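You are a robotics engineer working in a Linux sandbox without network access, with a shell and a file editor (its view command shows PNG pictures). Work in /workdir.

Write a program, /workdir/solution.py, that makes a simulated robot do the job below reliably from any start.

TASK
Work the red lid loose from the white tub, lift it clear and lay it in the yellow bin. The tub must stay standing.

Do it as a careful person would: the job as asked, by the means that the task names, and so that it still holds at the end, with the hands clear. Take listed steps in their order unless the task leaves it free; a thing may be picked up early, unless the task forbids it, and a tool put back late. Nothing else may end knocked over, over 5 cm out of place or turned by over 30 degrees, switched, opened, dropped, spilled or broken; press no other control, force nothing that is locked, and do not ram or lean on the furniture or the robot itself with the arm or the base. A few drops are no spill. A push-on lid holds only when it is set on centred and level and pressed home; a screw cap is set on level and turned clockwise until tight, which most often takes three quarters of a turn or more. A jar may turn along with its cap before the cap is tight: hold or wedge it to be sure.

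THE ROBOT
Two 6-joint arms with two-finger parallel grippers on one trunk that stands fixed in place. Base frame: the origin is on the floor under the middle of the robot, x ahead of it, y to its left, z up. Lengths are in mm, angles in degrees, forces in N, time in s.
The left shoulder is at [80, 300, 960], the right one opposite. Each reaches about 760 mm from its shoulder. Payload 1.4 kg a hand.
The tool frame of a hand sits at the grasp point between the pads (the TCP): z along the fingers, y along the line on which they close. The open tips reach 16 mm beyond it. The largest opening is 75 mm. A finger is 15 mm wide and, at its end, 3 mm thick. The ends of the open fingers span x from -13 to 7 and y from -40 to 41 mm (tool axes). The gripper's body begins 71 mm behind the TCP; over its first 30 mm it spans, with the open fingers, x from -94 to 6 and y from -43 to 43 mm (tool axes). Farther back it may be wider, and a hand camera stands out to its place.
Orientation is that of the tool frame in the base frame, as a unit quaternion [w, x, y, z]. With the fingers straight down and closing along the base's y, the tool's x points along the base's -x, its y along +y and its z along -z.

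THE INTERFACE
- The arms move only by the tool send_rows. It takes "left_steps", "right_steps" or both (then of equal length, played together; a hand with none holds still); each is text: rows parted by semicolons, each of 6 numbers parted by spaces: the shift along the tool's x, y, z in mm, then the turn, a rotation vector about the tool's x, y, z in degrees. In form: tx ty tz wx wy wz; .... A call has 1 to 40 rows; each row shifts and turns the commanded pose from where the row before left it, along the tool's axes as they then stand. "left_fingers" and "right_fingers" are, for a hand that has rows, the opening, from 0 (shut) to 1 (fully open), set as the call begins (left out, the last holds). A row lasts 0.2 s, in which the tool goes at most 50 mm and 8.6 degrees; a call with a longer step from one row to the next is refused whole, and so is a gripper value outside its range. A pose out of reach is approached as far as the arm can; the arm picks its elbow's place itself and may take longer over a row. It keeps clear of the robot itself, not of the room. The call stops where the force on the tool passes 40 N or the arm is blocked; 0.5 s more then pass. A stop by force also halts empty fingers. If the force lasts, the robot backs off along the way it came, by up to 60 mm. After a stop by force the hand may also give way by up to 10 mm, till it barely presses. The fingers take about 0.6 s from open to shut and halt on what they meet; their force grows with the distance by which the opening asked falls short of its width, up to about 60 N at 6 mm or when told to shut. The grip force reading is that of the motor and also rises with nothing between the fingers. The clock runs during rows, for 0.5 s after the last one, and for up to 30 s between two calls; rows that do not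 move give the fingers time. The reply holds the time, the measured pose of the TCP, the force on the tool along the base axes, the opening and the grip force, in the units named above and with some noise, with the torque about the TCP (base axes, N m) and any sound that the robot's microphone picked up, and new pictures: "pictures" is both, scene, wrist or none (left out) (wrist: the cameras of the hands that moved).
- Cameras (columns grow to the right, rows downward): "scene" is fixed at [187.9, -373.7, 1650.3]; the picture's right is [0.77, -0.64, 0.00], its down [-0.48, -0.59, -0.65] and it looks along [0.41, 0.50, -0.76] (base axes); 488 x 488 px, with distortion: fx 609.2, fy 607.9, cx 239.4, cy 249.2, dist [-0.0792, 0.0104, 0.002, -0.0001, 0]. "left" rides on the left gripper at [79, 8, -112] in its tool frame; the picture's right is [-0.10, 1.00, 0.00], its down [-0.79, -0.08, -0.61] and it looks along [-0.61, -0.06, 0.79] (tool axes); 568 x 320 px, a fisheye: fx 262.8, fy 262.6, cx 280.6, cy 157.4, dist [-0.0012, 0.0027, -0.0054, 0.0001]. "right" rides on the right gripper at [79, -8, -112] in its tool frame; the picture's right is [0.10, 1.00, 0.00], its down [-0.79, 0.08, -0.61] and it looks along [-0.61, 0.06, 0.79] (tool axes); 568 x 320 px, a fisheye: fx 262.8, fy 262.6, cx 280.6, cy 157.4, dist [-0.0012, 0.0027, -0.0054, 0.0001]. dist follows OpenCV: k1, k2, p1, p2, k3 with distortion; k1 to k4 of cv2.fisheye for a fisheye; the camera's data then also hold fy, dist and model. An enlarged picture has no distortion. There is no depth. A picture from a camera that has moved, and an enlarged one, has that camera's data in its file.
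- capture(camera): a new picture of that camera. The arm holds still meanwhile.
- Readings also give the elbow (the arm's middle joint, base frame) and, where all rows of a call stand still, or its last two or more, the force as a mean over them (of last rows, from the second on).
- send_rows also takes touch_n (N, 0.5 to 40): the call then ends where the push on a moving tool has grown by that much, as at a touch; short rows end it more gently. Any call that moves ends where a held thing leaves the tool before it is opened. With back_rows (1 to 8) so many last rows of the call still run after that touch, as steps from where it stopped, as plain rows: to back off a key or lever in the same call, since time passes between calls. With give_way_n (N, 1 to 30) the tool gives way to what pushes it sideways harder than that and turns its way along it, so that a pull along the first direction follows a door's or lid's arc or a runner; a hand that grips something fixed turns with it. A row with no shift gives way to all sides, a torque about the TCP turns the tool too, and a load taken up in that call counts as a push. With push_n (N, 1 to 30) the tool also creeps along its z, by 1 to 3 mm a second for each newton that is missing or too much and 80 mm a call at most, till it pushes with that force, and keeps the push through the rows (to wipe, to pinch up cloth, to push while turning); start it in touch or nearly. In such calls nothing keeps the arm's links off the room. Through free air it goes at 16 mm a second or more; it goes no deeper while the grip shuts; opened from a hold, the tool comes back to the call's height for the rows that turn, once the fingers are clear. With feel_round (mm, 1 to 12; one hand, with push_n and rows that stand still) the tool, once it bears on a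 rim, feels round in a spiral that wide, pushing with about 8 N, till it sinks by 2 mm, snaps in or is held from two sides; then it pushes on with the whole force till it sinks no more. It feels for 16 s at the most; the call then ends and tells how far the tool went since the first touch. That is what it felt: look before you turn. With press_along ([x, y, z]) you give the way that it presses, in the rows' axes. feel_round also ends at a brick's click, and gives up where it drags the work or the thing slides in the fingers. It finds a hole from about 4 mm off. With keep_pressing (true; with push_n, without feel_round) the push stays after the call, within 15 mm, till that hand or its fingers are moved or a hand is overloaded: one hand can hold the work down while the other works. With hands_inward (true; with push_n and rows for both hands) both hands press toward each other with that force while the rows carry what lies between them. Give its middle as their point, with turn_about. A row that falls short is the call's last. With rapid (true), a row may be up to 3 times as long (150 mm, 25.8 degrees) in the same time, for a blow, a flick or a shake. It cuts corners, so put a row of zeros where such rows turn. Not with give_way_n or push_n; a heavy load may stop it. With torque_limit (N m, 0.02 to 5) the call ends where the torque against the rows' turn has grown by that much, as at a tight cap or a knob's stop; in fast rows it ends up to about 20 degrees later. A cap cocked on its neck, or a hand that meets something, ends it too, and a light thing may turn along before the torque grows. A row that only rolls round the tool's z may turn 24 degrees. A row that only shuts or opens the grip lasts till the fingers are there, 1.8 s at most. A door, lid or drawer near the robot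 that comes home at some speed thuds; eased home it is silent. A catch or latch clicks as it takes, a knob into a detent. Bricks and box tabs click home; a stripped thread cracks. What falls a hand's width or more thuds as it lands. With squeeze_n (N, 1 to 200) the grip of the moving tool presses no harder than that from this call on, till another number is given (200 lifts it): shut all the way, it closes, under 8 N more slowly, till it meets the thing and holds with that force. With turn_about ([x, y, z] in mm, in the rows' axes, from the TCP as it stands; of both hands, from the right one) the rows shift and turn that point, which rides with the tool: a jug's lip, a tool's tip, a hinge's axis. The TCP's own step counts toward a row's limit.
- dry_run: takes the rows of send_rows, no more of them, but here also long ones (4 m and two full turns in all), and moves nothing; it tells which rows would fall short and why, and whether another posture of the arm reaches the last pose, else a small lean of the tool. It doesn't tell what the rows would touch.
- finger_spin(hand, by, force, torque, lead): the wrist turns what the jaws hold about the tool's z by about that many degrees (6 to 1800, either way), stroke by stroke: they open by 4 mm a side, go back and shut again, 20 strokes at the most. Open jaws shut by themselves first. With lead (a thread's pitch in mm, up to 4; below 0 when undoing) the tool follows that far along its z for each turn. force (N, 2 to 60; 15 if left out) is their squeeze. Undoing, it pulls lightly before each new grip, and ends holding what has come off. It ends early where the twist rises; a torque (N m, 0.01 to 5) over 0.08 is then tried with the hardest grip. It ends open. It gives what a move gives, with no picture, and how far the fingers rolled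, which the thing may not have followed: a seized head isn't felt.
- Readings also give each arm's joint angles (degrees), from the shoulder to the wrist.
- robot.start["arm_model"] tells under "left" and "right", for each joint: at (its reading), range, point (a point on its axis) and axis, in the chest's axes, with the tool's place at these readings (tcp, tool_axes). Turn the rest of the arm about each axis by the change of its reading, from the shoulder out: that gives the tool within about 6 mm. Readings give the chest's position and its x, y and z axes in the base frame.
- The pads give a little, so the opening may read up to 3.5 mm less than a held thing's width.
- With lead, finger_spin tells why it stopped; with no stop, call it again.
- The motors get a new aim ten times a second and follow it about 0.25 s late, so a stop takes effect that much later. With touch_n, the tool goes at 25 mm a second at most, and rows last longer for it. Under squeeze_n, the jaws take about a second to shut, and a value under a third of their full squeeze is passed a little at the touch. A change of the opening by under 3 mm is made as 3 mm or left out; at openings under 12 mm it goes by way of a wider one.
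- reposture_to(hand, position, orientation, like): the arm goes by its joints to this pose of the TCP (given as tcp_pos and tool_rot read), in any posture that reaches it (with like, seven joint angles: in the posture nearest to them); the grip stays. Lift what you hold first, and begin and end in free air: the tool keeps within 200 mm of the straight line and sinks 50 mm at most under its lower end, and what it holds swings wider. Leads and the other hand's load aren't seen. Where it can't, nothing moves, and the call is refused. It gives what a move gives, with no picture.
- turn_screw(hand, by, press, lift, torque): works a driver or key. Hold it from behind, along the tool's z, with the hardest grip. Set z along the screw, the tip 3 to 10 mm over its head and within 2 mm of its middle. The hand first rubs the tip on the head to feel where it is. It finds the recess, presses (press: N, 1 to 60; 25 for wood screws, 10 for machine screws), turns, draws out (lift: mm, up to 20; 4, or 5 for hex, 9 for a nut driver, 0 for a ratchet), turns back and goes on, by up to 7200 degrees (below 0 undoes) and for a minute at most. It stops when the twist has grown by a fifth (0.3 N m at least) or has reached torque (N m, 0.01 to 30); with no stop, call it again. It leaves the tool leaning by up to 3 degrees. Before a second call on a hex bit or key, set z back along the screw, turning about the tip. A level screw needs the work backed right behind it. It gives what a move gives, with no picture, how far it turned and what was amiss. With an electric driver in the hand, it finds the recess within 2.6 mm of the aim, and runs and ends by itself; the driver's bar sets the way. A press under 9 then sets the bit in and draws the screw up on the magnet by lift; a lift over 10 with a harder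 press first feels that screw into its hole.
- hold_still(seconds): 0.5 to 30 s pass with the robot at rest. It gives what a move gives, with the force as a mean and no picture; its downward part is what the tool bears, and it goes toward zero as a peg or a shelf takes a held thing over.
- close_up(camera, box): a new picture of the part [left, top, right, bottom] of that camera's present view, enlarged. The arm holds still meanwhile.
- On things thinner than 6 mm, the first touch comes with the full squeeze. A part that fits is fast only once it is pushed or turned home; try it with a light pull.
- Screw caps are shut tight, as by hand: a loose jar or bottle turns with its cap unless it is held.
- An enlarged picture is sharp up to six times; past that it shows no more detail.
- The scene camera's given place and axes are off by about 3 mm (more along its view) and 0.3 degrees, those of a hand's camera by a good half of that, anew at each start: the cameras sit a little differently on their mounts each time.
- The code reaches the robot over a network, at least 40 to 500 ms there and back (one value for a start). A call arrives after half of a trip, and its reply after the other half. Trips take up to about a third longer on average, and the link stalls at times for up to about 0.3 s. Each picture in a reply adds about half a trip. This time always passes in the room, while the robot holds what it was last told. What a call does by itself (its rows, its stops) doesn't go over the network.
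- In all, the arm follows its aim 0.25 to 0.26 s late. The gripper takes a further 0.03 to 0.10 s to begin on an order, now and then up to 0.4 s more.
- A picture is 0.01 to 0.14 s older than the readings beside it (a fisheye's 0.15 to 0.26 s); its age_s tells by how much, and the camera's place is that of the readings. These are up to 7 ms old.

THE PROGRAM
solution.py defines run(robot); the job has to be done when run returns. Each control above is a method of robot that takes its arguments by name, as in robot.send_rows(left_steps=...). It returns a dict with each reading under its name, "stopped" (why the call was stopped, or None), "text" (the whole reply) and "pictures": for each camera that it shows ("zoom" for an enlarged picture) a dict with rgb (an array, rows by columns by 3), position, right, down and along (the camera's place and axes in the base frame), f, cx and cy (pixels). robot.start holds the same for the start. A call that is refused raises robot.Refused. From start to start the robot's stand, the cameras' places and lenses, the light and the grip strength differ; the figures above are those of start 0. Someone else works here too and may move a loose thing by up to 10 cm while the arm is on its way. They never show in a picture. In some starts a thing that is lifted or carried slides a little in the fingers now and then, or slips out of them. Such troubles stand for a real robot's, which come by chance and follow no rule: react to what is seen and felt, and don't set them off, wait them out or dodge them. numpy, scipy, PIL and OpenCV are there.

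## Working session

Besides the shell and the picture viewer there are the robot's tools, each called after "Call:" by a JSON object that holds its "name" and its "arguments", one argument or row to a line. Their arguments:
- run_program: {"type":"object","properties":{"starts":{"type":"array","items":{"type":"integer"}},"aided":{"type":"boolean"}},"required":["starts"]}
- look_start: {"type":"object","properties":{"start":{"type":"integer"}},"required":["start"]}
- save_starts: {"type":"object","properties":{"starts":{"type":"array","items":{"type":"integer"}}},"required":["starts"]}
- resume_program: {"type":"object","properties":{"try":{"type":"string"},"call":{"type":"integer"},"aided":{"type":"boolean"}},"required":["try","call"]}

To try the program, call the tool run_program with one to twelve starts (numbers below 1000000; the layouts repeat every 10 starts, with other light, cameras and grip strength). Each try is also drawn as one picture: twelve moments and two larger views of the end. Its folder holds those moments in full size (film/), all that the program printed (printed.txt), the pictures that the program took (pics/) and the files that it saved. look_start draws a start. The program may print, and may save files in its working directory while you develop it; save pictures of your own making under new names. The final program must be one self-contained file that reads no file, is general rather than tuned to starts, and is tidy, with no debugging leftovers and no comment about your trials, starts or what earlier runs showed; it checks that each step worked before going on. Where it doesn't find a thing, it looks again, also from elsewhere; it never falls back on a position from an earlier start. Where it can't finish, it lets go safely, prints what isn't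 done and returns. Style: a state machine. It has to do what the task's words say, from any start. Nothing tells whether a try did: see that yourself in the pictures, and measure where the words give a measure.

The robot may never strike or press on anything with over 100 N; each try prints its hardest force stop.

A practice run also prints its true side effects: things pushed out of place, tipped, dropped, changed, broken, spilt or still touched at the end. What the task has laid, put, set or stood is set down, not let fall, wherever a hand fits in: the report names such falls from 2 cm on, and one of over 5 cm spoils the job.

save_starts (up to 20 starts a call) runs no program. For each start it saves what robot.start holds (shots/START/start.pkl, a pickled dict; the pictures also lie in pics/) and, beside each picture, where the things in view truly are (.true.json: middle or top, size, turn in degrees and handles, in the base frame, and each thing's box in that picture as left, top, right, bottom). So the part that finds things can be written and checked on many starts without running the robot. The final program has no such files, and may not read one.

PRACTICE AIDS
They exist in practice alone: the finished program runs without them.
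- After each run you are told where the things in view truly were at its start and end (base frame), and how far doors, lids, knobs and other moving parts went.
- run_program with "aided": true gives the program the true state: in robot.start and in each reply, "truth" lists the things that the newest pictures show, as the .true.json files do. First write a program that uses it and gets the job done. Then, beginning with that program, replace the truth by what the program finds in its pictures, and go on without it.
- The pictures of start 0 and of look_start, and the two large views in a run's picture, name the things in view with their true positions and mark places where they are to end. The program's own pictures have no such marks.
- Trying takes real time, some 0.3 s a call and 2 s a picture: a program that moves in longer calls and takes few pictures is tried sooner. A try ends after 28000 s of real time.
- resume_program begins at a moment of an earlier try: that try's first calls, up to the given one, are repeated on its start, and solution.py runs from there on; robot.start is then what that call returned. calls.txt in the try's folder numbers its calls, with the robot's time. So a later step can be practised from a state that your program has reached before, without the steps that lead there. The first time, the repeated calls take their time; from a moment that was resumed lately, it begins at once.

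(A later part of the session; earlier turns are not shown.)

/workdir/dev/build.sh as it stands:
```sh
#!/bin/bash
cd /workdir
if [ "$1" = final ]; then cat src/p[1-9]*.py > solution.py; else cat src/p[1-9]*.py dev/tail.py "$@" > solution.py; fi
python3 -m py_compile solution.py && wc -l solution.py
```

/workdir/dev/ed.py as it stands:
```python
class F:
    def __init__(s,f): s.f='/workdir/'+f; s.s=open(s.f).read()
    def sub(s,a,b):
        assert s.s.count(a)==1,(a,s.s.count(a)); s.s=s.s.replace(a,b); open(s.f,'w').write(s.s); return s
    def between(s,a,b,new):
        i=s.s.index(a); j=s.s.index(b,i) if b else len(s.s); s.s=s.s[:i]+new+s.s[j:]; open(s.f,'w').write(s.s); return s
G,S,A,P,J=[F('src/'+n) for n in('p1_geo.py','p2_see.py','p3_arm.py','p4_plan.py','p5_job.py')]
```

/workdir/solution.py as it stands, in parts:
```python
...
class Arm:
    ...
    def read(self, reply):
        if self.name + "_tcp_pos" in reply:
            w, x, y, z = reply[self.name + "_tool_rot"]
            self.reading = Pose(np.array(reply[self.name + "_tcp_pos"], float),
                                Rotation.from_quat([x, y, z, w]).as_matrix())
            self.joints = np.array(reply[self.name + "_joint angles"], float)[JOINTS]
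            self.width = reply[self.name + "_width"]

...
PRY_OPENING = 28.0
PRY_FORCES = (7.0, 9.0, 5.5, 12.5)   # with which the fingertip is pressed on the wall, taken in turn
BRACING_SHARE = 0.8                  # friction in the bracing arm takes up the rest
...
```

Call:
{"name": "run_program", "arguments": {
  "starts": [120340,731,48852,905113,2764,333335,61216,7047,580908,14499]
}}

```text
start 120340: the program ran to its end; ended at 157 s after 147 calls; force stops 0; side effects: none; picture: runs/063_start120340/film.png
truly, at the start (base frame, mm): stock tub middle [600.0, 100.0, 850.0], turned 90.0 degrees; dispatch bin middle [640.0, -170.0, 840.0], turned 90.0 degrees; stock tub lid middle [600.0, 100.0, 898.0], turned 90.0 degrees; cut lining piece middle [659.0, 411.0, 800.0], its own corners [[805.0, 264.0, 800.0], [786.0, 564.0, 800.0], [523.0, 554.0, 800.0], [541.0, 254.0, 800.0]], 100% lying open; top thread cupboard drawer middle [621.0, 350.0, 630.0], slid to 0.0 (shut 0.0, open 308.0); impulse sealer cord middle [698.0, -552.0, 895.0]
truly, at the end (base frame, mm): stock tub middle [598.0, 104.0, 850.0], turned 90.0 degrees; dispatch bin middle [640.0, -170.0, 840.0], turned 90.0 degrees; stock tub lid middle [666.0, -171.0, 809.0], turned 34.0 degrees; cut lining piece middle [659.0, 411.0, 800.0], its own corners [[805.0, 264.0, 800.0], [786.0, 564.0, 800.0], [523.0, 554.0, 800.0], [541.0, 254.0, 800.0]], 100% lying open; impulse sealer cord middle [698.0, -552.0, 895.0]; top thread cupboard drawer middle [621.0, 350.0, 630.0], slid to 0.0 (shut 0.0, open 308.0); impulse sealer plug middle [888.0, -520.0, 1020.0], turned -90.0 degrees
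truly, parts that move: top thread cupboard drawer slides from 0 (shut) to 308 (open) mm: 0 at the start, 0 to 0 on the way, 0 at the end; right thread cupboard door turns from 0 (shut) to 108 (open) degrees: 0 at the start, 0 to 0 on the way, 0 at the end
Trouble: the lid has not come loose
Done.

start 731: the program ran to its end; ended at 266 s after 208 calls; force stops 0; side effects: none; picture: runs/063_start731/film.png
truly, at the start (base frame, mm): stock tub middle [650.0, 150.0, 850.0], turned 90.0 degrees; stock tub lid middle [650.0, 150.0, 898.0], turned 90.0 degrees; dispatch bin middle [690.0, -120.0, 840.0], turned 90.0 degrees; cut lining piece middle [709.0, 461.0, 800.0], its own corners [[855.0, 314.0, 800.0], [836.0, 614.0, 800.0], [573.0, 604.0, 800.0], [591.0, 304.0, 800.0]], 100% lying open; top thread cupboard drawer middle [671.0, 400.0, 630.0], slid to 0.0 (shut 0.0, open 308.0); impulse sealer cord middle [748.0, -502.0, 895.0]; impulse sealer middle [480.0, -730.0, 925.0], turned 90.0 degrees
truly, at the end (base frame, mm): stock tub middle [648.0, 154.0, 850.0], turned 91.0 degrees; dispatch bin middle [689.0, -120.0, 840.0], turned 90.0 degrees; stock tub lid middle [715.0, -123.0, 809.0], turned 40.0 degrees; cut lining piece middle [709.0, 461.0, 800.0], its own corners [[855.0, 314.0, 800.0], [836.0, 614.0, 800.0], [573.0, 604.0, 800.0], [591.0, 304.0, 800.0]], 100% lying open; impulse sealer cord middle [748.0, -502.0, 895.0]; top thread cupboard drawer middle [671.0, 400.0, 630.0], slid to 0.0 (shut 0.0, open 308.0); impulse sealer plug middle [938.0, -470.0, 1020.0], turned -90.0 degrees
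truly, parts that move: top thread cupboard drawer slides from 0 (shut) to 308 (open) mm: 0 at the start, 0 to 0 on the way, 0 at the end; right thread cupboard door turns from 0 (shut) to 108 (open) degrees: 0 at the start, 0 to 0 on the way, 0 at the end
Trouble: the lid has not come loose
Trouble: the lid has not come loose
Done.

start 48852: the program ran to its end; ended at 281 s after 216 calls; force stops 0; side effects: none; picture: runs/063_start48852/film.png
truly, at the start (base frame, mm): stock tub middle [650.0, 50.0, 850.0], turned 90.0 degrees; dispatch bin middle [690.0, -220.0, 840.0], turned 90.0 degrees; cut lining piece middle [709.0, 361.0, 800.0], its own corners [[855.0, 214.0, 800.0], [836.0, 514.0, 800.0], [573.0, 504.0, 800.0], [591.0, 204.0, 800.0]], 100% lying open; stock tub lid middle [650.0, 50.0, 898.0], turned 90.0 degrees; top thread cupboard drawer middle [671.0, 300.0, 630.0], slid to 0.0 (shut 0.0, open 308.0)
truly, at the end (base frame, mm): stock tub middle [644.0, 58.0, 850.0], turned 91.0 degrees; dispatch bin middle [690.0, -220.0, 840.0], turned 90.0 degrees; stock tub lid middle [714.0, -221.0, 809.0], turned 41.0 degrees; cut lining piece middle [709.0, 361.0, 800.0], its own corners [[855.0, 214.0, 800.0], [836.0, 514.0, 800.0], [573.0, 504.0, 800.0], [591.0, 204.0, 800.0]], 100% lying open; impulse sealer cord middle [748.0, -602.0, 895.0]; top thread cupboard drawer middle [671.0, 300.0, 630.0], slid to 0.0 (shut 0.0, open 308.0); impulse sealer plug middle [938.0, -570.0, 1020.0], turned -90.0 degrees
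truly, parts that move: top thread cupboard drawer slides from 0 (shut) to 308 (open) mm: 0 at the start, 0 to 0 on the way, 0 at the end; right thread cupboard door turns from 0 (shut) to 108 (open) degrees: 0 at the start, 0 to 0 on the way, 0 at the end
Trouble: the lid has not come loose
Trouble: the lid has not come loose
Done.

start 905113: the program ran to its end; ended at 95 s after 91 calls; force stops 0; side effects: none; picture: runs/063_start905113/film.png
truly, at the start (base frame, mm): stock tub middle [650.0, 100.0, 850.0], turned 90.0 degrees; stock tub lid middle [650.0, 100.0, 898.0], turned 90.0 degrees; dispatch bin middle [690.0, -170.0, 840.0], turned 90.0 degrees; cut lining piece middle [709.0, 411.0, 800.0], its own corners [[855.0, 264.0, 800.0], [836.0, 564.0, 800.0], [573.0, 554.0, 800.0], [591.0, 254.0, 800.0]], 100% lying open; top thread cupboard drawer middle [671.0, 350.0, 630.0], slid to 0.0 (shut 0.0, open 308.0); impulse sealer cord middle [748.0, -552.0, 895.0]
truly, at the end (base frame, mm): stock tub middle [649.0, 103.0, 850.0], turned 90.0 degrees; dispatch bin middle [690.0, -170.0, 840.0], turned 90.0 degrees; stock tub lid middle [715.0, -172.0, 809.0], turned 39.0 degrees; cut lining piece middle [709.0, 411.0, 800.0], its own corners [[855.0, 264.0, 800.0], [836.0, 564.0, 800.0], [573.0, 554.0, 800.0], [591.0, 254.0, 800.0]], 100% lying open; impulse sealer cord middle [748.0, -552.0, 895.0]; top thread cupboard drawer middle [671.0, 350.0, 630.0], slid to 0.0 (shut 0.0, open 308.0); impulse sealer plug middle [938.0, -520.0, 1020.0], turned -90.0 degrees
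truly, parts that move: top thread cupboard drawer slides from 0 (shut) to 308 (open) mm: 0 at the start, 0 to 0 on the way, 0 at the end; right thread cupboard door turns from 0 (shut) to 108 (open) degrees: 0 at the start, 0 to 0 on the way, 0 at the end
Done.

start 2764: the program ran to its end; ended at 110 s after 92 calls; force stops 0; side effects: none; picture: runs/063_start2764/film.png
truly, at the start (base frame, mm): stock tub middle [600.0, 100.0, 850.0], turned 90.0 degrees; dispatch bin middle [640.0, -170.0, 840.0], turned 90.0 degrees; stock tub lid middle [600.0, 100.0, 898.0], turned 90.0 degrees; cut lining piece middle [659.0, 411.0, 800.0], its own corners [[805.0, 264.0, 800.0], [786.0, 564.0, 800.0], [523.0, 554.0, 800.0], [541.0, 254.0, 800.0]], 100% lying open; top thread cupboard drawer middle [621.0, 350.0, 630.0], slid to 0.0 (shut 0.0, open 308.0); impulse sealer cord middle [698.0, -552.0, 895.0]
truly, at the end (base frame, mm): stock tub middle [601.0, 101.0, 850.0], turned 90.0 degrees; dispatch bin middle [640.0, -170.0, 840.0], turned 90.0 degrees; stock tub lid middle [666.0, -174.0, 809.0], turned 44.0 degrees; cut lining piece middle [659.0, 411.0, 800.0], its own corners [[805.0, 264.0, 800.0], [786.0, 564.0, 800.0], [523.0, 554.0, 800.0], [541.0, 254.0, 800.0]], 100% lying open; impulse sealer cord middle [698.0, -552.0, 895.0]; top thread cupboard drawer middle [621.0, 350.0, 630.0], slid to 0.0 (shut 0.0, open 308.0); impulse sealer plug middle [888.0, -520.0, 1020.0], turned -90.0 degrees
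truly, parts that move: top thread cupboard drawer slides from 0 (shut) to 308 (open) mm: 0 at the start, 0 to 0 on the way, 0 at the end; right thread cupboard door turns from 0 (shut) to 108 (open) degrees: 0 at the start, 0 to 0 on the way, 0 at the end
Done.

start 333335: the program ran to its end; ended at 116 s after 99 calls; force stops 0; side effects: none; picture: runs/063_start333335/film.png
truly, at the start (base frame, mm): stock tub middle [650.0, 150.0, 850.0], turned 90.0 degrees; stock tub lid middle [650.0, 150.0, 898.0], turned 90.0 degrees; sealer timer middle [435.0, -635.0, 901.0], turned to 0.0 degrees (shut 0.0, open 180.0); dispatch bin middle [690.0, -120.0, 840.0], turned 90.0 degrees; cut lining piece middle [709.0, 461.0, 800.0], its own corners [[855.0, 314.0, 800.0], [836.0, 614.0, 800.0], [573.0, 604.0, 800.0], [591.0, 304.0, 800.0]], 100% lying open; top thread cupboard drawer middle [671.0, 400.0, 630.0], slid to 0.0 (shut 0.0, open 308.0); impulse sealer cord middle [748.0, -502.0, 895.0]; impulse sealer middle [480.0, -730.0, 925.0], turned 90.0 degrees
truly, at the end (base frame, mm): stock tub middle [649.0, 153.0, 850.0], turned 91.0 degrees; dispatch bin middle [687.0, -120.0, 840.0], turned 91.0 degrees; stock tub lid middle [711.0, -118.0, 809.0], turned 48.0 degrees; cut lining piece middle [709.0, 461.0, 800.0], its own corners [[855.0, 314.0, 800.0], [836.0, 614.0, 800.0], [573.0, 604.0, 800.0], [591.0, 304.0, 800.0]], 100% lying open; impulse sealer cord middle [748.0, -502.0, 895.0]; top thread cupboard drawer middle [671.0, 400.0, 630.0], slid to 0.0 (shut 0.0, open 308.0); impulse sealer plug middle [938.0, -470.0, 1020.0], turned -90.0 degrees
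truly, parts that move: sealer timer turns from 0 (shut) to 180 (open) degrees: 0 at the start, 0 to 0 on the way, 0 at the end; top thread cupboard drawer slides from 0 (shut) to 308 (open) mm: 0 at the start, 0 to 0 on the way, 0 at the end; right thread cupboard door turns from 0 (shut) to 108 (open) degrees: 0 at the start, 0 to 0 on the way, 0 at the end
Done.

start 61216: the program ran to its end; ended at 301 s after 203 calls; force stops 0; side effects: none; picture: runs/063_start61216/film.png
truly, at the start (base frame, mm): stock tub middle [650.0, 50.0, 850.0], turned 90.0 degrees; dispatch bin middle [690.0, -220.0, 840.0], turned 90.0 degrees; cut lining piece middle [709.0, 361.0, 800.0], its own corners [[855.0, 214.0, 800.0], [836.0, 514.0, 800.0], [573.0, 504.0, 800.0], [591.0, 204.0, 800.0]], 100% lying open; stock tub lid middle [650.0, 50.0, 898.0], turned 90.0 degrees; top thread cupboard drawer middle [671.0, 300.0, 630.0], slid to 0.0 (shut 0.0, open 308.0)
truly, at the end (base frame, mm): stock tub middle [649.0, 60.0, 850.0], turned 92.0 degrees; dispatch bin middle [690.0, -220.0, 840.0], turned 90.0 degrees; stock tub lid middle [719.0, -220.0, 809.0], turned 35.0 degrees; cut lining piece middle [709.0, 361.0, 800.0], its own corners [[855.0, 214.0, 800.0], [836.0, 514.0, 800.0], [573.0, 504.0, 800.0], [591.0, 204.0, 800.0]], 100% lying open; impulse sealer cord middle [748.0, -602.0, 895.0]; top thread cupboard drawer middle [671.0, 300.0, 630.0], slid to 0.0 (shut 0.0, open 308.0); impulse sealer plug middle [938.0, -570.0, 1020.0], turned -90.0 degrees
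truly, parts that move: top thread cupboard drawer slides from 0 (shut) to 308 (open) mm: 0 at the start, 0 to 0 on the way, 0 at the end; right thread cupboard door turns from 0 (shut) to 108 (open) degrees: 0 at the start, 0 to 0 on the way, 0 at the end
Trouble: the lid has not come loose
Trouble: the lid has not come loose
Done.

start 7047: the program ran to its end; ended at 128 s after 96 calls; force stops 0; side effects: none; picture: runs/063_start7047/film.png
truly, at the start (base frame, mm): stock tub middle [650.0, 100.0, 850.0], turned 90.0 degrees; stock tub lid middle [650.0, 100.0, 898.0], turned 90.0 degrees; dispatch bin middle [690.0, -170.0, 840.0], turned 90.0 degrees; cut lining piece middle [709.0, 411.0, 800.0], its own corners [[855.0, 264.0, 800.0], [836.0, 564.0, 800.0], [573.0, 554.0, 800.0], [591.0, 254.0, 800.0]], 100% lying open; top thread cupboard drawer middle [671.0, 350.0, 630.0], slid to 0.0 (shut 0.0, open 308.0); impulse sealer cord middle [748.0, -552.0, 895.0]
truly, at the end (base frame, mm): stock tub middle [649.0, 100.0, 850.0], turned 91.0 degrees; dispatch bin middle [690.0, -170.0, 840.0], turned 90.0 degrees; stock tub lid middle [716.0, -170.0, 809.0], turned 43.0 degrees; cut lining piece middle [709.0, 411.0, 800.0], its own corners [[855.0, 264.0, 800.0], [836.0, 564.0, 800.0], [573.0, 554.0, 800.0], [591.0, 254.0, 800.0]], 100% lying open; impulse sealer cord middle [748.0, -552.0, 895.0]; top thread cupboard drawer middle [671.0, 350.0, 630.0], slid to 0.0 (shut 0.0, open 308.0); impulse sealer plug middle [938.0, -520.0, 1020.0], turned -90.0 degrees
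truly, parts that move: top thread cupboard drawer slides from 0 (shut) to 308 (open) mm: 0 at the start, 0 to 0 on the way, 0 at the end; right thread cupboard door turns from 0 (shut) to 108 (open) degrees: 0 at the start, 0 to 0 on the way, 0 at the end
Done.

start 580908: the program ran to its end; ended at 137 s after 98 calls; force stops 0; side effects: none; picture: runs/063_start580908/film.png
truly, at the start (base frame, mm): stock tub middle [600.0, 100.0, 850.0], turned 90.0 degrees; dispatch bin middle [640.0, -170.0, 840.0], turned 90.0 degrees; stock tub lid middle [600.0, 100.0, 898.0], turned 90.0 degrees; cut lining piece middle [659.0, 411.0, 800.0], its own corners [[805.0, 264.0, 800.0], [786.0, 564.0, 800.0], [523.0, 554.0, 800.0], [541.0, 254.0, 800.0]], 100% lying open; top thread cupboard drawer middle [621.0, 350.0, 630.0], slid to 0.0 (shut 0.0, open 308.0); impulse sealer cord middle [698.0, -552.0, 895.0]
truly, at the end (base frame, mm): stock tub middle [601.0, 99.0, 850.0], turned 90.0 degrees; dispatch bin middle [640.0, -170.0, 840.0], turned 90.0 degrees; stock tub lid middle [663.0, -172.0, 809.0], turned 42.0 degrees; cut lining piece middle [659.0, 411.0, 800.0], its own corners [[805.0, 264.0, 800.0], [786.0, 564.0, 800.0], [523.0, 554.0, 800.0], [541.0, 254.0, 800.0]], 100% lying open; impulse sealer cord middle [698.0, -552.0, 895.0]; top thread cupboard drawer middle [621.0, 350.0, 630.0], slid to 0.0 (shut 0.0, open 308.0); impulse sealer plug middle [888.0, -520.0, 1020.0], turned -90.0 degrees
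truly, parts that move: top thread cupboard drawer slides from 0 (shut) to 308 (open) mm: 0 at the start, 0 to 0 on the way, 0 at the end; right thread cupboard door turns from 0 (shut) to 108 (open) degrees: 0 at the start, 0 to 0 on the way, 0 at the end
Done.

start 14499: the program ran to its end; ended at 104 s after 96 calls; force stops 0; side effects: none; picture: runs/063_start14499/film.png
truly, at the start (base frame, mm): stock tub middle [650.0, 150.0, 850.0], turned 90.0 degrees; stock tub lid middle [650.0, 150.0, 898.0], turned 90.0 degrees; dispatch bin middle [690.0, -120.0, 840.0], turned 90.0 degrees; cut lining piece middle [709.0, 461.0, 800.0], its own corners [[855.0, 314.0, 800.0], [836.0, 614.0, 800.0], [573.0, 604.0, 800.0], [591.0, 304.0, 800.0]], 100% lying open; top thread cupboard drawer middle [671.0, 400.0, 630.0], slid to 0.0 (shut 0.0, open 308.0); impulse sealer cord middle [748.0, -502.0, 895.0]; impulse sealer middle [480.0, -730.0, 925.0], turned 90.0 degrees
truly, at the end (base frame, mm): stock tub middle [648.0, 151.0, 850.0], turned 92.0 degrees; dispatch bin middle [688.0, -120.0, 840.0], turned 90.0 degrees; stock tub lid middle [710.0, -120.0, 809.0], turned 42.0 degrees; cut lining piece middle [709.0, 461.0, 800.0], its own corners [[855.0, 314.0, 800.0], [836.0, 614.0, 800.0], [573.0, 604.0, 800.0], [591.0, 304.0, 800.0]], 100% lying open; impulse sealer cord middle [748.0, -502.0, 895.0]; top thread cupboard drawer middle [671.0, 400.0, 630.0], slid to 0.0 (shut 0.0, open 308.0); impulse sealer plug middle [938.0, -470.0, 1020.0], turned -90.0 degrees
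truly, parts that move: top thread cupboard drawer slides from 0 (shut) to 308 (open) mm: 0 at the start, 0 to 0 on the way, 0 at the end; right thread cupboard door turns from 0 (shut) to 108 (open) degrees: 0 at the start, 0 to 0 on the way, 0 at the end
Done.
```

```bash
cd /workdir; cp solution.py dev/final_v7.py; cat > /tmp/e.py <<'EOF'
exec(open('/workdir/dev/ed.py').read())
P.sub("PRY_FORCES = (7.0, 9.0, 5.5, 12.5)   #","PRY_FORCES = (6, 7.5, 5, 9, 12.5)    #")
EOF
python3 /tmp/e.py; dev/build.sh final; grep -n PRY_FORCES solution.py; md5sum solution.py
```

```text
1021 solution.py
516:PRY_FORCES = (6, 7.5, 5, 9, 12.5)    # with which the fingertip is pressed on the wall, taken in turn
584:        push = bearing(self.inward) * max(PRY_FORCES) * BRACING_SHARE
824:        pry, force = self.pry, PRY_FORCES[self.pries % len(PRY_FORCES)]
07e8ca9c00175bb9716a493a54a2bf10  solution.py
```

Call:
{"name": "run_program", "arguments": {
  "starts": [24680,864201,1592,77113,450094,3815,692036,19277,5358,271829,808082,99991]
}}

```text
start 24680: the program ran to its end; ended at 110 s after 98 calls; force stops 0; side effects: none; picture: runs/064_start24680/film.png
truly, at the start (base frame, mm): stock tub middle [600.0, 100.0, 850.0], turned 90.0 degrees; dispatch bin middle [640.0, -170.0, 840.0], turned 90.0 degrees; stock tub lid middle [600.0, 100.0, 898.0], turned 90.0 degrees; cut lining piece middle [659.0, 411.0, 800.0], its own corners [[805.0, 264.0, 800.0], [786.0, 564.0, 800.0], [523.0, 554.0, 800.0], [541.0, 254.0, 800.0]], 100% lying open; top thread cupboard drawer middle [621.0, 350.0, 630.0], slid to 0.0 (shut 0.0, open 308.0); impulse sealer cord middle [698.0, -552.0, 895.0]
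truly, at the end (base frame, mm): stock tub middle [599.0, 100.0, 850.0], turned 90.0 degrees; dispatch bin middle [640.0, -170.0, 840.0], turned 90.0 degrees; stock tub lid middle [665.0, -171.0, 809.0], turned 41.0 degrees; cut lining piece middle [659.0, 411.0, 800.0], its own corners [[805.0, 264.0, 800.0], [786.0, 564.0, 800.0], [523.0, 554.0, 800.0], [541.0, 254.0, 800.0]], 100% lying open; impulse sealer cord middle [698.0, -552.0, 895.0]; top thread cupboard drawer middle [621.0, 350.0, 630.0], slid to 0.0 (shut 0.0, open 308.0); impulse sealer plug middle [888.0, -520.0, 1020.0], turned -90.0 degrees
truly, parts that move: top thread cupboard drawer slides from 0 (shut) to 308 (open) mm: 0 at the start, 0 to 0 on the way, 0 at the end; right thread cupboard door turns from 0 (shut) to 108 (open) degrees: 0 at the start, 0 to 0 on the way, 0 at the end
Done.

start 864201: the program ran to its end; ended at 274 s after 263 calls; force stops 0; side effects: none; picture: runs/064_start864201/film.png
truly, at the start (base frame, mm): stock tub middle [650.0, 150.0, 850.0], turned 90.0 degrees; stock tub lid middle [650.0, 150.0, 898.0], turned 90.0 degrees; dispatch bin middle [690.0, -120.0, 840.0], turned 90.0 degrees; cut lining piece middle [709.0, 461.0, 800.0], its own corners [[855.0, 314.0, 800.0], [836.0, 614.0, 800.0], [573.0, 604.0, 800.0], [591.0, 304.0, 800.0]], 100% lying open; top thread cupboard drawer middle [671.0, 400.0, 630.0], slid to 0.0 (shut 0.0, open 308.0); impulse sealer cord middle [748.0, -502.0, 895.0]; impulse sealer middle [480.0, -730.0, 925.0], turned 90.0 degrees
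truly, at the end (base frame, mm): stock tub middle [647.0, 165.0, 850.0], turned 91.0 degrees; dispatch bin middle [687.0, -120.0, 840.0], turned 90.0 degrees; stock tub lid middle [712.0, -120.0, 809.0], turned 37.0 degrees; cut lining piece middle [709.0, 461.0, 800.0], its own corners [[855.0, 314.0, 800.0], [836.0, 614.0, 800.0], [573.0, 604.0, 800.0], [591.0, 304.0, 800.0]], 100% lying open; impulse sealer cord middle [748.0, -502.0, 895.0]; top thread cupboard drawer middle [671.0, 400.0, 630.0], slid to 0.0 (shut 0.0, open 308.0); impulse sealer plug middle [938.0, -470.0, 1020.0], turned -90.0 degrees
truly, parts that move: top thread cupboard drawer slides from 0 (shut) to 308 (open) mm: 0 at the start, 0 to 0 on the way, 0 at the end; right thread cupboard door turns from 0 (shut) to 108 (open) degrees: 0 at the start, 0 to 0 on the way, 0 at the end
Trouble: the lid has not come loose
Trouble: the lid has not come loose
Trouble: the lid has not come loose
Done.

start 1592: the program ran to its end; ended at 106 s after 93 calls; force stops 0; side effects: none; picture: runs/064_start1592/film.png
truly, at the start (base frame, mm): stock tub middle [650.0, 50.0, 850.0], turned 90.0 degrees; dispatch bin middle [690.0, -220.0, 840.0], turned 90.0 degrees; cut lining piece middle [709.0, 361.0, 800.0], its own corners [[855.0, 214.0, 800.0], [836.0, 514.0, 800.0], [573.0, 504.0, 800.0], [591.0, 204.0, 800.0]], 100% lying open; stock tub lid middle [650.0, 50.0, 898.0], turned 90.0 degrees; top thread cupboard drawer middle [671.0, 300.0, 630.0], slid to 0.0 (shut 0.0, open 308.0); sealer timer middle [435.0, -735.0, 901.0], turned to 0.0 degrees (shut 0.0, open 180.0)
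truly, at the end (base frame, mm): stock tub middle [650.0, 51.0, 850.0], turned 91.0 degrees; dispatch bin middle [690.0, -220.0, 840.0], turned 90.0 degrees; stock tub lid middle [716.0, -223.0, 809.0], turned 45.0 degrees; cut lining piece middle [709.0, 361.0, 800.0], its own corners [[855.0, 214.0, 800.0], [836.0, 514.0, 800.0], [573.0, 504.0, 800.0], [591.0, 204.0, 800.0]], 100% lying open; impulse sealer cord middle [748.0, -602.0, 895.0]; top thread cupboard drawer middle [671.0, 300.0, 630.0], slid to 0.0 (shut 0.0, open 308.0); impulse sealer plug middle [938.0, -570.0, 1020.0], turned -90.0 degrees
truly, parts that move: top thread cupboard drawer slides from 0 (shut) to 308 (open) mm: 0 at the start, 0 to 0 on the way, 0 at the end; sealer timer turns from 0 (shut) to 180 (open) degrees: 0 at the start, 0 to 0 on the way, 0 at the end; right thread cupboard door turns from 0 (shut) to 108 (open) degrees: 0 at the start, 0 to 0 on the way, 0 at the end
Done.

start 77113: the program ran to its end; ended at 102 s after 96 calls; force stops 0; side effects: none; picture: runs/064_start77113/film.png
truly, at the start (base frame, mm): stock tub middle [650.0, 100.0, 850.0], turned 90.0 degrees; stock tub lid middle [650.0, 100.0, 898.0], turned 90.0 degrees; dispatch bin middle [690.0, -170.0, 840.0], turned 90.0 degrees; cut lining piece middle [709.0, 411.0, 800.0], its own corners [[855.0, 264.0, 800.0], [836.0, 564.0, 800.0], [573.0, 554.0, 800.0], [591.0, 254.0, 800.0]], 100% lying open; top thread cupboard drawer middle [671.0, 350.0, 630.0], slid to 0.0 (shut 0.0, open 308.0); impulse sealer cord middle [748.0, -552.0, 895.0]
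truly, at the end (base frame, mm): stock tub middle [649.0, 104.0, 850.0], turned 92.0 degrees; dispatch bin middle [691.0, -170.0, 840.0], turned 90.0 degrees; stock tub lid middle [717.0, -172.0, 809.0], turned 45.0 degrees; cut lining piece middle [709.0, 411.0, 800.0], its own corners [[855.0, 264.0, 800.0], [836.0, 564.0, 800.0], [573.0, 554.0, 800.0], [591.0, 254.0, 800.0]], 100% lying open; impulse sealer cord middle [748.0, -552.0, 895.0]; top thread cupboard drawer middle [671.0, 350.0, 630.0], slid to 0.0 (shut 0.0, open 308.0); impulse sealer plug middle [938.0, -520.0, 1020.0], turned -90.0 degrees
truly, parts that move: top thread cupboard drawer slides from 0 (shut) to 308 (open) mm: 0 at the start, 0 to 0 on the way, 0 at the end; right thread cupboard door turns from 0 (shut) to 108 (open) degrees: 0 at the start, 0 to 0 on the way, 0 at the end
Done.

start 450094: the program ran to its end; ended at 163 s after 151 calls; force stops 0; side effects: none; picture: runs/064_start450094/film.png
truly, at the start (base frame, mm): stock tub middle [600.0, 100.0, 850.0], turned 90.0 degrees; dispatch bin middle [640.0, -170.0, 840.0], turned 90.0 degrees; stock tub lid middle [600.0, 100.0, 898.0], turned 90.0 degrees; cut lining piece middle [659.0, 411.0, 800.0], its own corners [[805.0, 264.0, 800.0], [786.0, 564.0, 800.0], [523.0, 554.0, 800.0], [541.0, 254.0, 800.0]], 100% lying open; top thread cupboard drawer middle [621.0, 350.0, 630.0], slid to 0.0 (shut 0.0, open 308.0); impulse sealer cord middle [698.0, -552.0, 895.0]
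truly, at the end (base frame, mm): stock tub middle [602.0, 104.0, 850.0], turned 92.0 degrees; dispatch bin middle [641.0, -170.0, 840.0], turned 90.0 degrees; stock tub lid middle [661.0, -174.0, 809.0], turned 41.0 degrees; cut lining piece middle [659.0, 411.0, 800.0], its own corners [[805.0, 264.0, 800.0], [786.0, 564.0, 800.0], [523.0, 554.0, 800.0], [541.0, 254.0, 800.0]], 100% lying open; impulse sealer cord middle [698.0, -552.0, 895.0]; top thread cupboard drawer middle [621.0, 350.0, 630.0], slid to 0.0 (shut 0.0, open 308.0); impulse sealer plug middle [888.0, -520.0, 1020.0], turned -90.0 degrees
truly, parts that move: top thread cupboard drawer slides from 0 (shut) to 308 (open) mm: 0 at the start, 0 to 0 on the way, 0 at the end; right thread cupboard door turns from 0 (shut) to 108 (open) degrees: 0 at the start, 0 to 0 on the way, 0 at the end
Trouble: the lid has not come loose
Done.

start 3815: the program ran to its end; ended at 107 s after 100 calls; force stops 0; side effects: none; picture: runs/064_start3815/film.png
truly, at the start (base frame, mm): stock tub middle [650.0, 150.0, 850.0], turned 90.0 degrees; stock tub lid middle [650.0, 150.0, 898.0], turned 90.0 degrees; dispatch bin middle [690.0, -120.0, 840.0], turned 90.0 degrees; cut lining piece middle [709.0, 461.0, 800.0], its own corners [[855.0, 314.0, 800.0], [836.0, 614.0, 800.0], [573.0, 604.0, 800.0], [591.0, 304.0, 800.0]], 100% lying open; top thread cupboard drawer middle [671.0, 400.0, 630.0], slid to 0.0 (shut 0.0, open 308.0); impulse sealer cord middle [748.0, -502.0, 895.0]; impulse sealer middle [480.0, -730.0, 925.0], turned 90.0 degrees
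truly, at the end (base frame, mm): stock tub middle [647.0, 151.0, 850.0], turned 91.0 degrees; dispatch bin middle [689.0, -120.0, 840.0], turned 90.0 degrees; stock tub lid middle [713.0, -119.0, 809.0], turned 43.0 degrees; cut lining piece middle [709.0, 461.0, 800.0], its own corners [[855.0, 314.0, 800.0], [836.0, 614.0, 800.0], [573.0, 604.0, 800.0], [591.0, 304.0, 800.0]], 100% lying open; impulse sealer cord middle [748.0, -502.0, 895.0]; top thread cupboard drawer middle [671.0, 400.0, 630.0], slid to 0.0 (shut 0.0, open 308.0); impulse sealer plug middle [938.0, -470.0, 1020.0], turned -90.0 degrees
truly, parts that move: top thread cupboard drawer slides from 0 (shut) to 308 (open) mm: 0 at the start, 0 to 0 on the way, 0 at the end; right thread cupboard door turns from 0 (shut) to 108 (open) degrees: 0 at the start, 0 to 0 on the way, 0 at the end
Done.

start 692036: the program ran to its end; ended at 99 s after 93 calls; force stops 0; side effects: none; picture: runs/064_start692036/film.png
truly, at the start (base frame, mm): stock tub middle [650.0, 50.0, 850.0], turned 90.0 degrees; dispatch bin middle [690.0, -220.0, 840.0], turned 90.0 degrees; cut lining piece middle [709.0, 361.0, 800.0], its own corners [[855.0, 214.0, 800.0], [836.0, 514.0, 800.0], [573.0, 504.0, 800.0], [591.0, 204.0, 800.0]], 100% lying open; stock tub lid middle [650.0, 50.0, 898.0], turned 90.0 degrees; top thread cupboard drawer middle [671.0, 300.0, 630.0], slid to 0.0 (shut 0.0, open 308.0)
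truly, at the end (base frame, mm): stock tub middle [649.0, 53.0, 850.0], turned 91.0 degrees; dispatch bin middle [689.0, -220.0, 840.0], turned 90.0 degrees; stock tub lid middle [713.0, -221.0, 809.0], turned 45.0 degrees; cut lining piece middle [709.0, 361.0, 800.0], its own corners [[855.0, 214.0, 800.0], [836.0, 514.0, 800.0], [573.0, 504.0, 800.0], [591.0, 204.0, 800.0]], 100% lying open; impulse sealer cord middle [748.0, -602.0, 895.0]; top thread cupboard drawer middle [671.0, 300.0, 630.0], slid to 0.0 (shut 0.0, open 308.0); impulse sealer plug middle [938.0, -570.0, 1020.0], turned -90.0 degrees
truly, parts that move: top thread cupboard drawer slides from 0 (shut) to 308 (open) mm: 0 at the start, 0 to 0 on the way, 0 at the end; right thread cupboard door turns from 0 (shut) to 108 (open) degrees: 0 at the start, 0 to 0 on the way, 0 at the end
Done.

start 19277: the program ran to its end; ended at 109 s after 95 calls; force stops 0; side effects: none; picture: runs/064_start19277/film.png
truly, at the start (base frame, mm): stock tub middle [650.0, 100.0, 850.0], turned 90.0 degrees; stock tub lid middle [650.0, 100.0, 898.0], turned 90.0 degrees; dispatch bin middle [690.0, -170.0, 840.0], turned 90.0 degrees; cut lining piece middle [709.0, 411.0, 800.0], its own corners [[855.0, 264.0, 800.0], [836.0, 564.0, 800.0], [573.0, 554.0, 800.0], [591.0, 254.0, 800.0]], 100% lying open; top thread cupboard drawer middle [671.0, 350.0, 630.0], slid to 0.0 (shut 0.0, open 308.0); sealer timer middle [435.0, -685.0, 901.0], turned to 0.0 degrees (shut 0.0, open 180.0); impulse sealer cord middle [748.0, -552.0, 895.0]
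truly, at the end (base frame, mm): stock tub middle [649.0, 103.0, 850.0], turned 91.0 degrees; dispatch bin middle [689.0, -170.0, 840.0], turned 90.0 degrees; stock tub lid middle [715.0, -171.0, 809.0], turned 44.0 degrees; cut lining piece middle [709.0, 411.0, 800.0], its own corners [[855.0, 264.0, 800.0], [836.0, 564.0, 800.0], [573.0, 554.0, 800.0], [591.0, 254.0, 800.0]], 100% lying open; impulse sealer cord middle [748.0, -552.0, 895.0]; top thread cupboard drawer middle [671.0, 350.0, 630.0], slid to 0.0 (shut 0.0, open 308.0); impulse sealer plug middle [938.0, -520.0, 1020.0], turned -90.0 degrees
truly, parts that move: top thread cupboard drawer slides from 0 (shut) to 308 (open) mm: 0 at the start, 0 to 0 on the way, 0 at the end; sealer timer turns from 0 (shut) to 180 (open) degrees: 0 at the start, 0 to 0 on the way, 0 at the end; right thread cupboard door turns from 0 (shut) to 108 (open) degrees: 0 at the start, 0 to 0 on the way, 0 at the end
Done.

start 5358: the program ran to its end; ended at 155 s after 151 calls; force stops 0; side effects: none; picture: runs/064_start5358/film.png
truly, at the start (base frame, mm): stock tub middle [600.0, 100.0, 850.0], turned 90.0 degrees; dispatch bin middle [640.0, -170.0, 840.0], turned 90.0 degrees; stock tub lid middle [600.0, 100.0, 898.0], turned 90.0 degrees; cut lining piece middle [659.0, 411.0, 800.0], its own corners [[805.0, 264.0, 800.0], [786.0, 564.0, 800.0], [523.0, 554.0, 800.0], [541.0, 254.0, 800.0]], 100% lying open; top thread cupboard drawer middle [621.0, 350.0, 630.0], slid to 0.0 (shut 0.0, open 308.0); impulse sealer cord middle [698.0, -552.0, 895.0]
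truly, at the end (base frame, mm): stock tub middle [599.0, 104.0, 850.0], turned 91.0 degrees; dispatch bin middle [640.0, -170.0, 840.0], turned 90.0 degrees; stock tub lid middle [662.0, -174.0, 809.0], turned 41.0 degrees; cut lining piece middle [659.0, 411.0, 800.0], its own corners [[805.0, 264.0, 800.0], [786.0, 564.0, 800.0], [523.0, 554.0, 800.0], [541.0, 254.0, 800.0]], 100% lying open; impulse sealer cord middle [698.0, -552.0, 895.0]; top thread cupboard drawer middle [621.0, 350.0, 630.0], slid to 0.0 (shut 0.0, open 308.0); impulse sealer plug middle [888.0, -520.0, 1020.0], turned -90.0 degrees
truly, parts that move: top thread cupboard drawer slides from 0 (shut) to 308 (open) mm: 0 at the start, 0 to 0 on the way, 0 at the end; right thread cupboard door turns from 0 (shut) to 108 (open) degrees: 0 at the start, 0 to 0 on the way, 0 at the end
Trouble: the lid has not come loose
Done.

start 271829: the program ran to its end; ended at 102 s after 102 calls; force stops 0; side effects: none; picture: runs/064_start271829/film.png
truly, at the start (base frame, mm): stock tub middle [650.0, 150.0, 850.0], turned 90.0 degrees; stock tub lid middle [650.0, 150.0, 898.0], turned 90.0 degrees; dispatch bin middle [690.0, -120.0, 840.0], turned 90.0 degrees; cut lining piece middle [709.0, 461.0, 800.0], its own corners [[855.0, 314.0, 800.0], [836.0, 614.0, 800.0], [573.0, 604.0, 800.0], [591.0, 304.0, 800.0]], 100% lying open; top thread cupboard drawer middle [671.0, 400.0, 630.0], slid to 0.0 (shut 0.0, open 308.0); impulse sealer cord middle [748.0, -502.0, 895.0]; impulse sealer middle [480.0, -730.0, 925.0], turned 90.0 degrees
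truly, at the end (base frame, mm): stock tub middle [651.0, 154.0, 850.0], turned 92.0 degrees; dispatch bin middle [690.0, -120.0, 840.0], turned 90.0 degrees; stock tub lid middle [713.0, -121.0, 809.0], turned 41.0 degrees; cut lining piece middle [709.0, 461.0, 800.0], its own corners [[855.0, 314.0, 800.0], [836.0, 614.0, 800.0], [573.0, 604.0, 800.0], [591.0, 304.0, 800.0]], 100% lying open; impulse sealer cord middle [748.0, -502.0, 895.0]; top thread cupboard drawer middle [671.0, 400.0, 630.0], slid to 0.0 (shut 0.0, open 308.0); impulse sealer plug middle [938.0, -470.0, 1020.0], turned -90.0 degrees
truly, parts that move: top thread cupboard drawer slides from 0 (shut) to 308 (open) mm: 0 at the start, 0 to 0 on the way, 0 at the end; right thread cupboard door turns from 0 (shut) to 108 (open) degrees: 0 at the start, 0 to 0 on the way, 0 at the end
Done.

start 808082: the program ran to its end; ended at 109 s after 92 calls; force stops 0; side effects: none; picture: runs/064_start808082/film.png
truly, at the start (base frame, mm): stock tub middle [650.0, 50.0, 850.0], turned 90.0 degrees; dispatch bin middle [690.0, -220.0, 840.0], turned 90.0 degrees; cut lining piece middle [709.0, 361.0, 800.0], its own corners [[855.0, 214.0, 800.0], [836.0, 514.0, 800.0], [573.0, 504.0, 800.0], [591.0, 204.0, 800.0]], 100% lying open; stock tub lid middle [650.0, 50.0, 898.0], turned 90.0 degrees; top thread cupboard drawer middle [671.0, 300.0, 630.0], slid to 0.0 (shut 0.0, open 308.0); sealer timer middle [435.0, -735.0, 901.0], turned to 0.0 degrees (shut 0.0, open 180.0)
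truly, at the end (base frame, mm): stock tub middle [650.0, 54.0, 850.0], turned 92.0 degrees; dispatch bin middle [690.0, -220.0, 840.0], turned 90.0 degrees; stock tub lid middle [716.0, -222.0, 809.0], turned 46.0 degrees; cut lining piece middle [709.0, 361.0, 800.0], its own corners [[855.0, 214.0, 800.0], [836.0, 514.0, 800.0], [573.0, 504.0, 800.0], [591.0, 204.0, 800.0]], 100% lying open; impulse sealer cord middle [748.0, -602.0, 895.0]; top thread cupboard drawer middle [671.0, 300.0, 630.0], slid to 0.0 (shut 0.0, open 308.0); impulse sealer plug middle [938.0, -570.0, 1020.0], turned -90.0 degrees
truly, parts that move: top thread cupboard drawer slides from 0 (shut) to 308 (open) mm: 0 at the start, 0 to 0 on the way, 0 at the end; sealer timer turns from 0 (shut) to 180 (open) degrees: 0 at the start, 0 to 0 on the way, 0 at the end; right thread cupboard door turns from 0 (shut) to 108 (open) degrees: 0 at the start, 0 to 0 on the way, 0 at the end
Done.

start 99991: the program ran to its end; ended at 119 s after 102 calls; force stops 0; side effects: none; picture: runs/064_start99991/film.png
truly, at the start (base frame, mm): stock tub middle [650.0, 150.0, 850.0], turned 90.0 degrees; stock tub lid middle [650.0, 150.0, 898.0], turned 90.0 degrees; sealer timer middle [435.0, -635.0, 901.0], turned to 0.0 degrees (shut 0.0, open 180.0); dispatch bin middle [690.0, -120.0, 840.0], turned 90.0 degrees; cut lining piece middle [709.0, 461.0, 800.0], its own corners [[855.0, 314.0, 800.0], [836.0, 614.0, 800.0], [573.0, 604.0, 800.0], [591.0, 304.0, 800.0]], 100% lying open; top thread cupboard drawer middle [671.0, 400.0, 630.0], slid to 0.0 (shut 0.0, open 308.0); impulse sealer cord middle [748.0, -502.0, 895.0]; impulse sealer middle [480.0, -730.0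, 925.0], turned 90.0 degrees
truly, at the end (base frame, mm): stock tub middle [647.0, 153.0, 850.0], turned 91.0 degrees; dispatch bin middle [687.0, -120.0, 840.0], turned 90.0 degrees; stock tub lid middle [710.0, -123.0, 809.0], turned 39.0 degrees; cut lining piece middle [709.0, 461.0, 800.0], its own corners [[855.0, 314.0, 800.0], [836.0, 614.0, 800.0], [573.0, 604.0, 800.0], [591.0, 304.0, 800.0]], 100% lying open; impulse sealer cord middle [748.0, -502.0, 895.0]; top thread cupboard drawer middle [671.0, 400.0, 630.0], slid to 0.0 (shut 0.0, open 308.0); impulse sealer plug middle [938.0, -470.0, 1020.0], turned -90.0 degrees
truly, parts that move: sealer timer turns from 0 (shut) to 180 (open) degrees: 0 at the start, 0 to 0 on the way, 0 at the end; top thread cupboard drawer slides from 0 (shut) to 308 (open) mm: 0 at the start, 0 to 0 on the way, 0 at the end; right thread cupboard door turns from 0 (shut) to 108 (open) degrees: 0 at the start, 0 to 0 on the way, 0 at the end
Done.
```

```bash
cd /workdir; ls runs/064_start864201 runs/064_start864201/film | head -40; python3 - <<'EOF'
import glob
from PIL import Image, ImageDraw
ds=sorted(glob.glob('/workdir/runs/064_*'))
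W=Image.new('RGB',(3*560,4*200))
for i,d in enumerate(ds):
    im=Image.open(d+'/film.png').convert('RGB'); w,h=im.size
    im=im.crop((120,600,w,h)).resize((560,200)); ImageDraw.Draw(im).text((2,2),d.split('start')[-1],fill=(0,255,0))
    W.paste(im,((i%3)*560,(i//3)*200))
W.save('/workdir/view/ends064.png')
EOF
md5sum solution.py; grep -h heard runs/064_*/calls.txt | sort | uniq -c | head
```

```text
runs/064_start864201:
calls.txt
film
film.png
pics
printed.txt
solution.py

runs/064_start864201/film:
00_0s.png
01_14s.png
02_30s.png
03_53s.png
04_65s.png
05_88s.png
06_106s.png
07_128s.png
08_160s.png
09_191s.png
10_225s.png
11_274s.png
07e8ca9c00175bb9716a493a54a2bf10  solution.py
```

View /workdir/view/ends064.png

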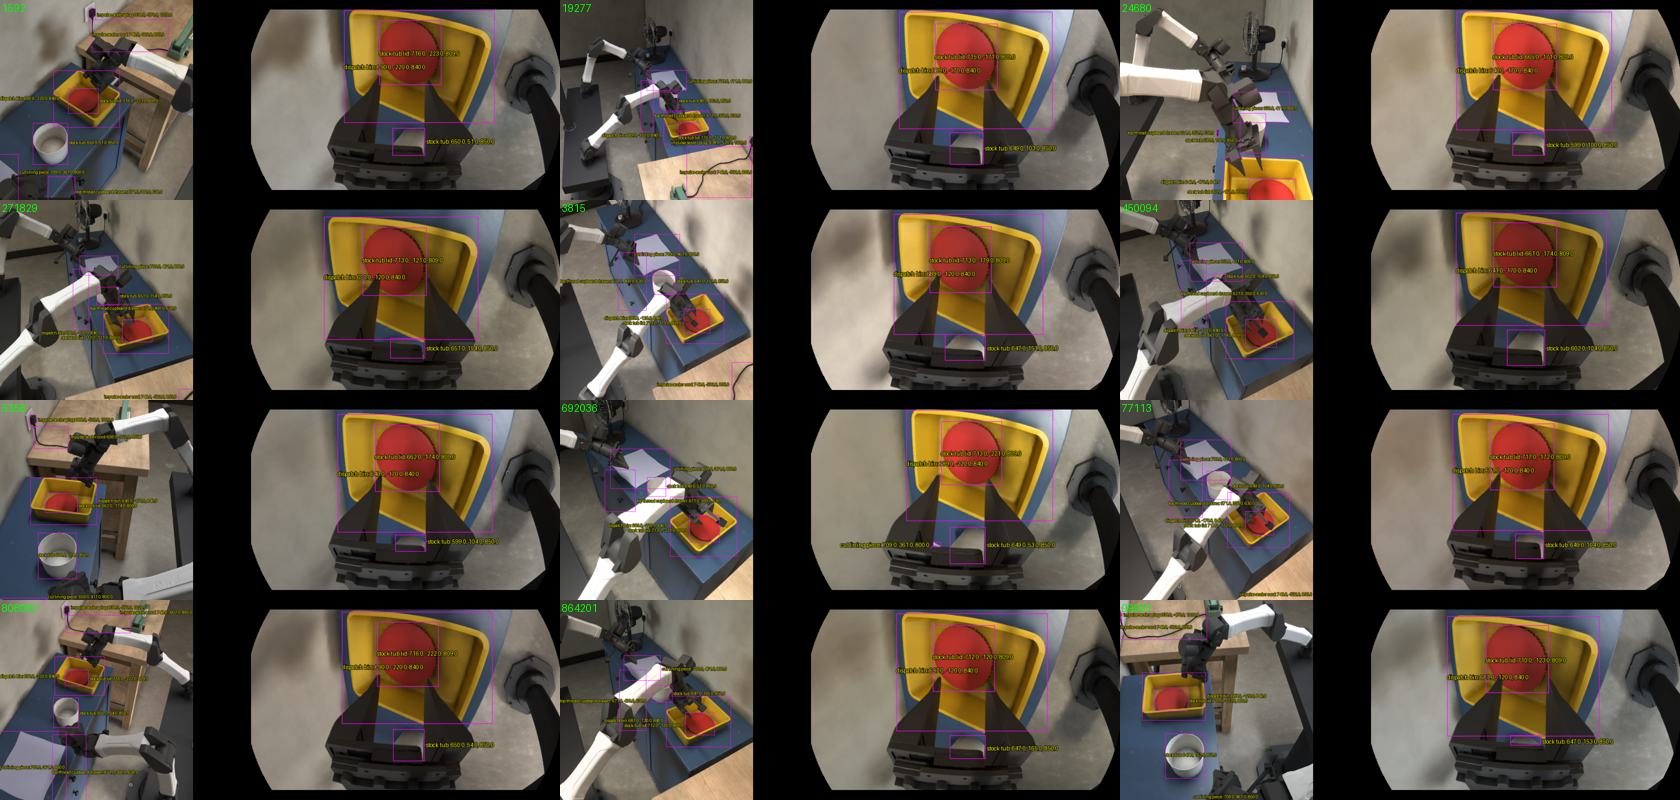

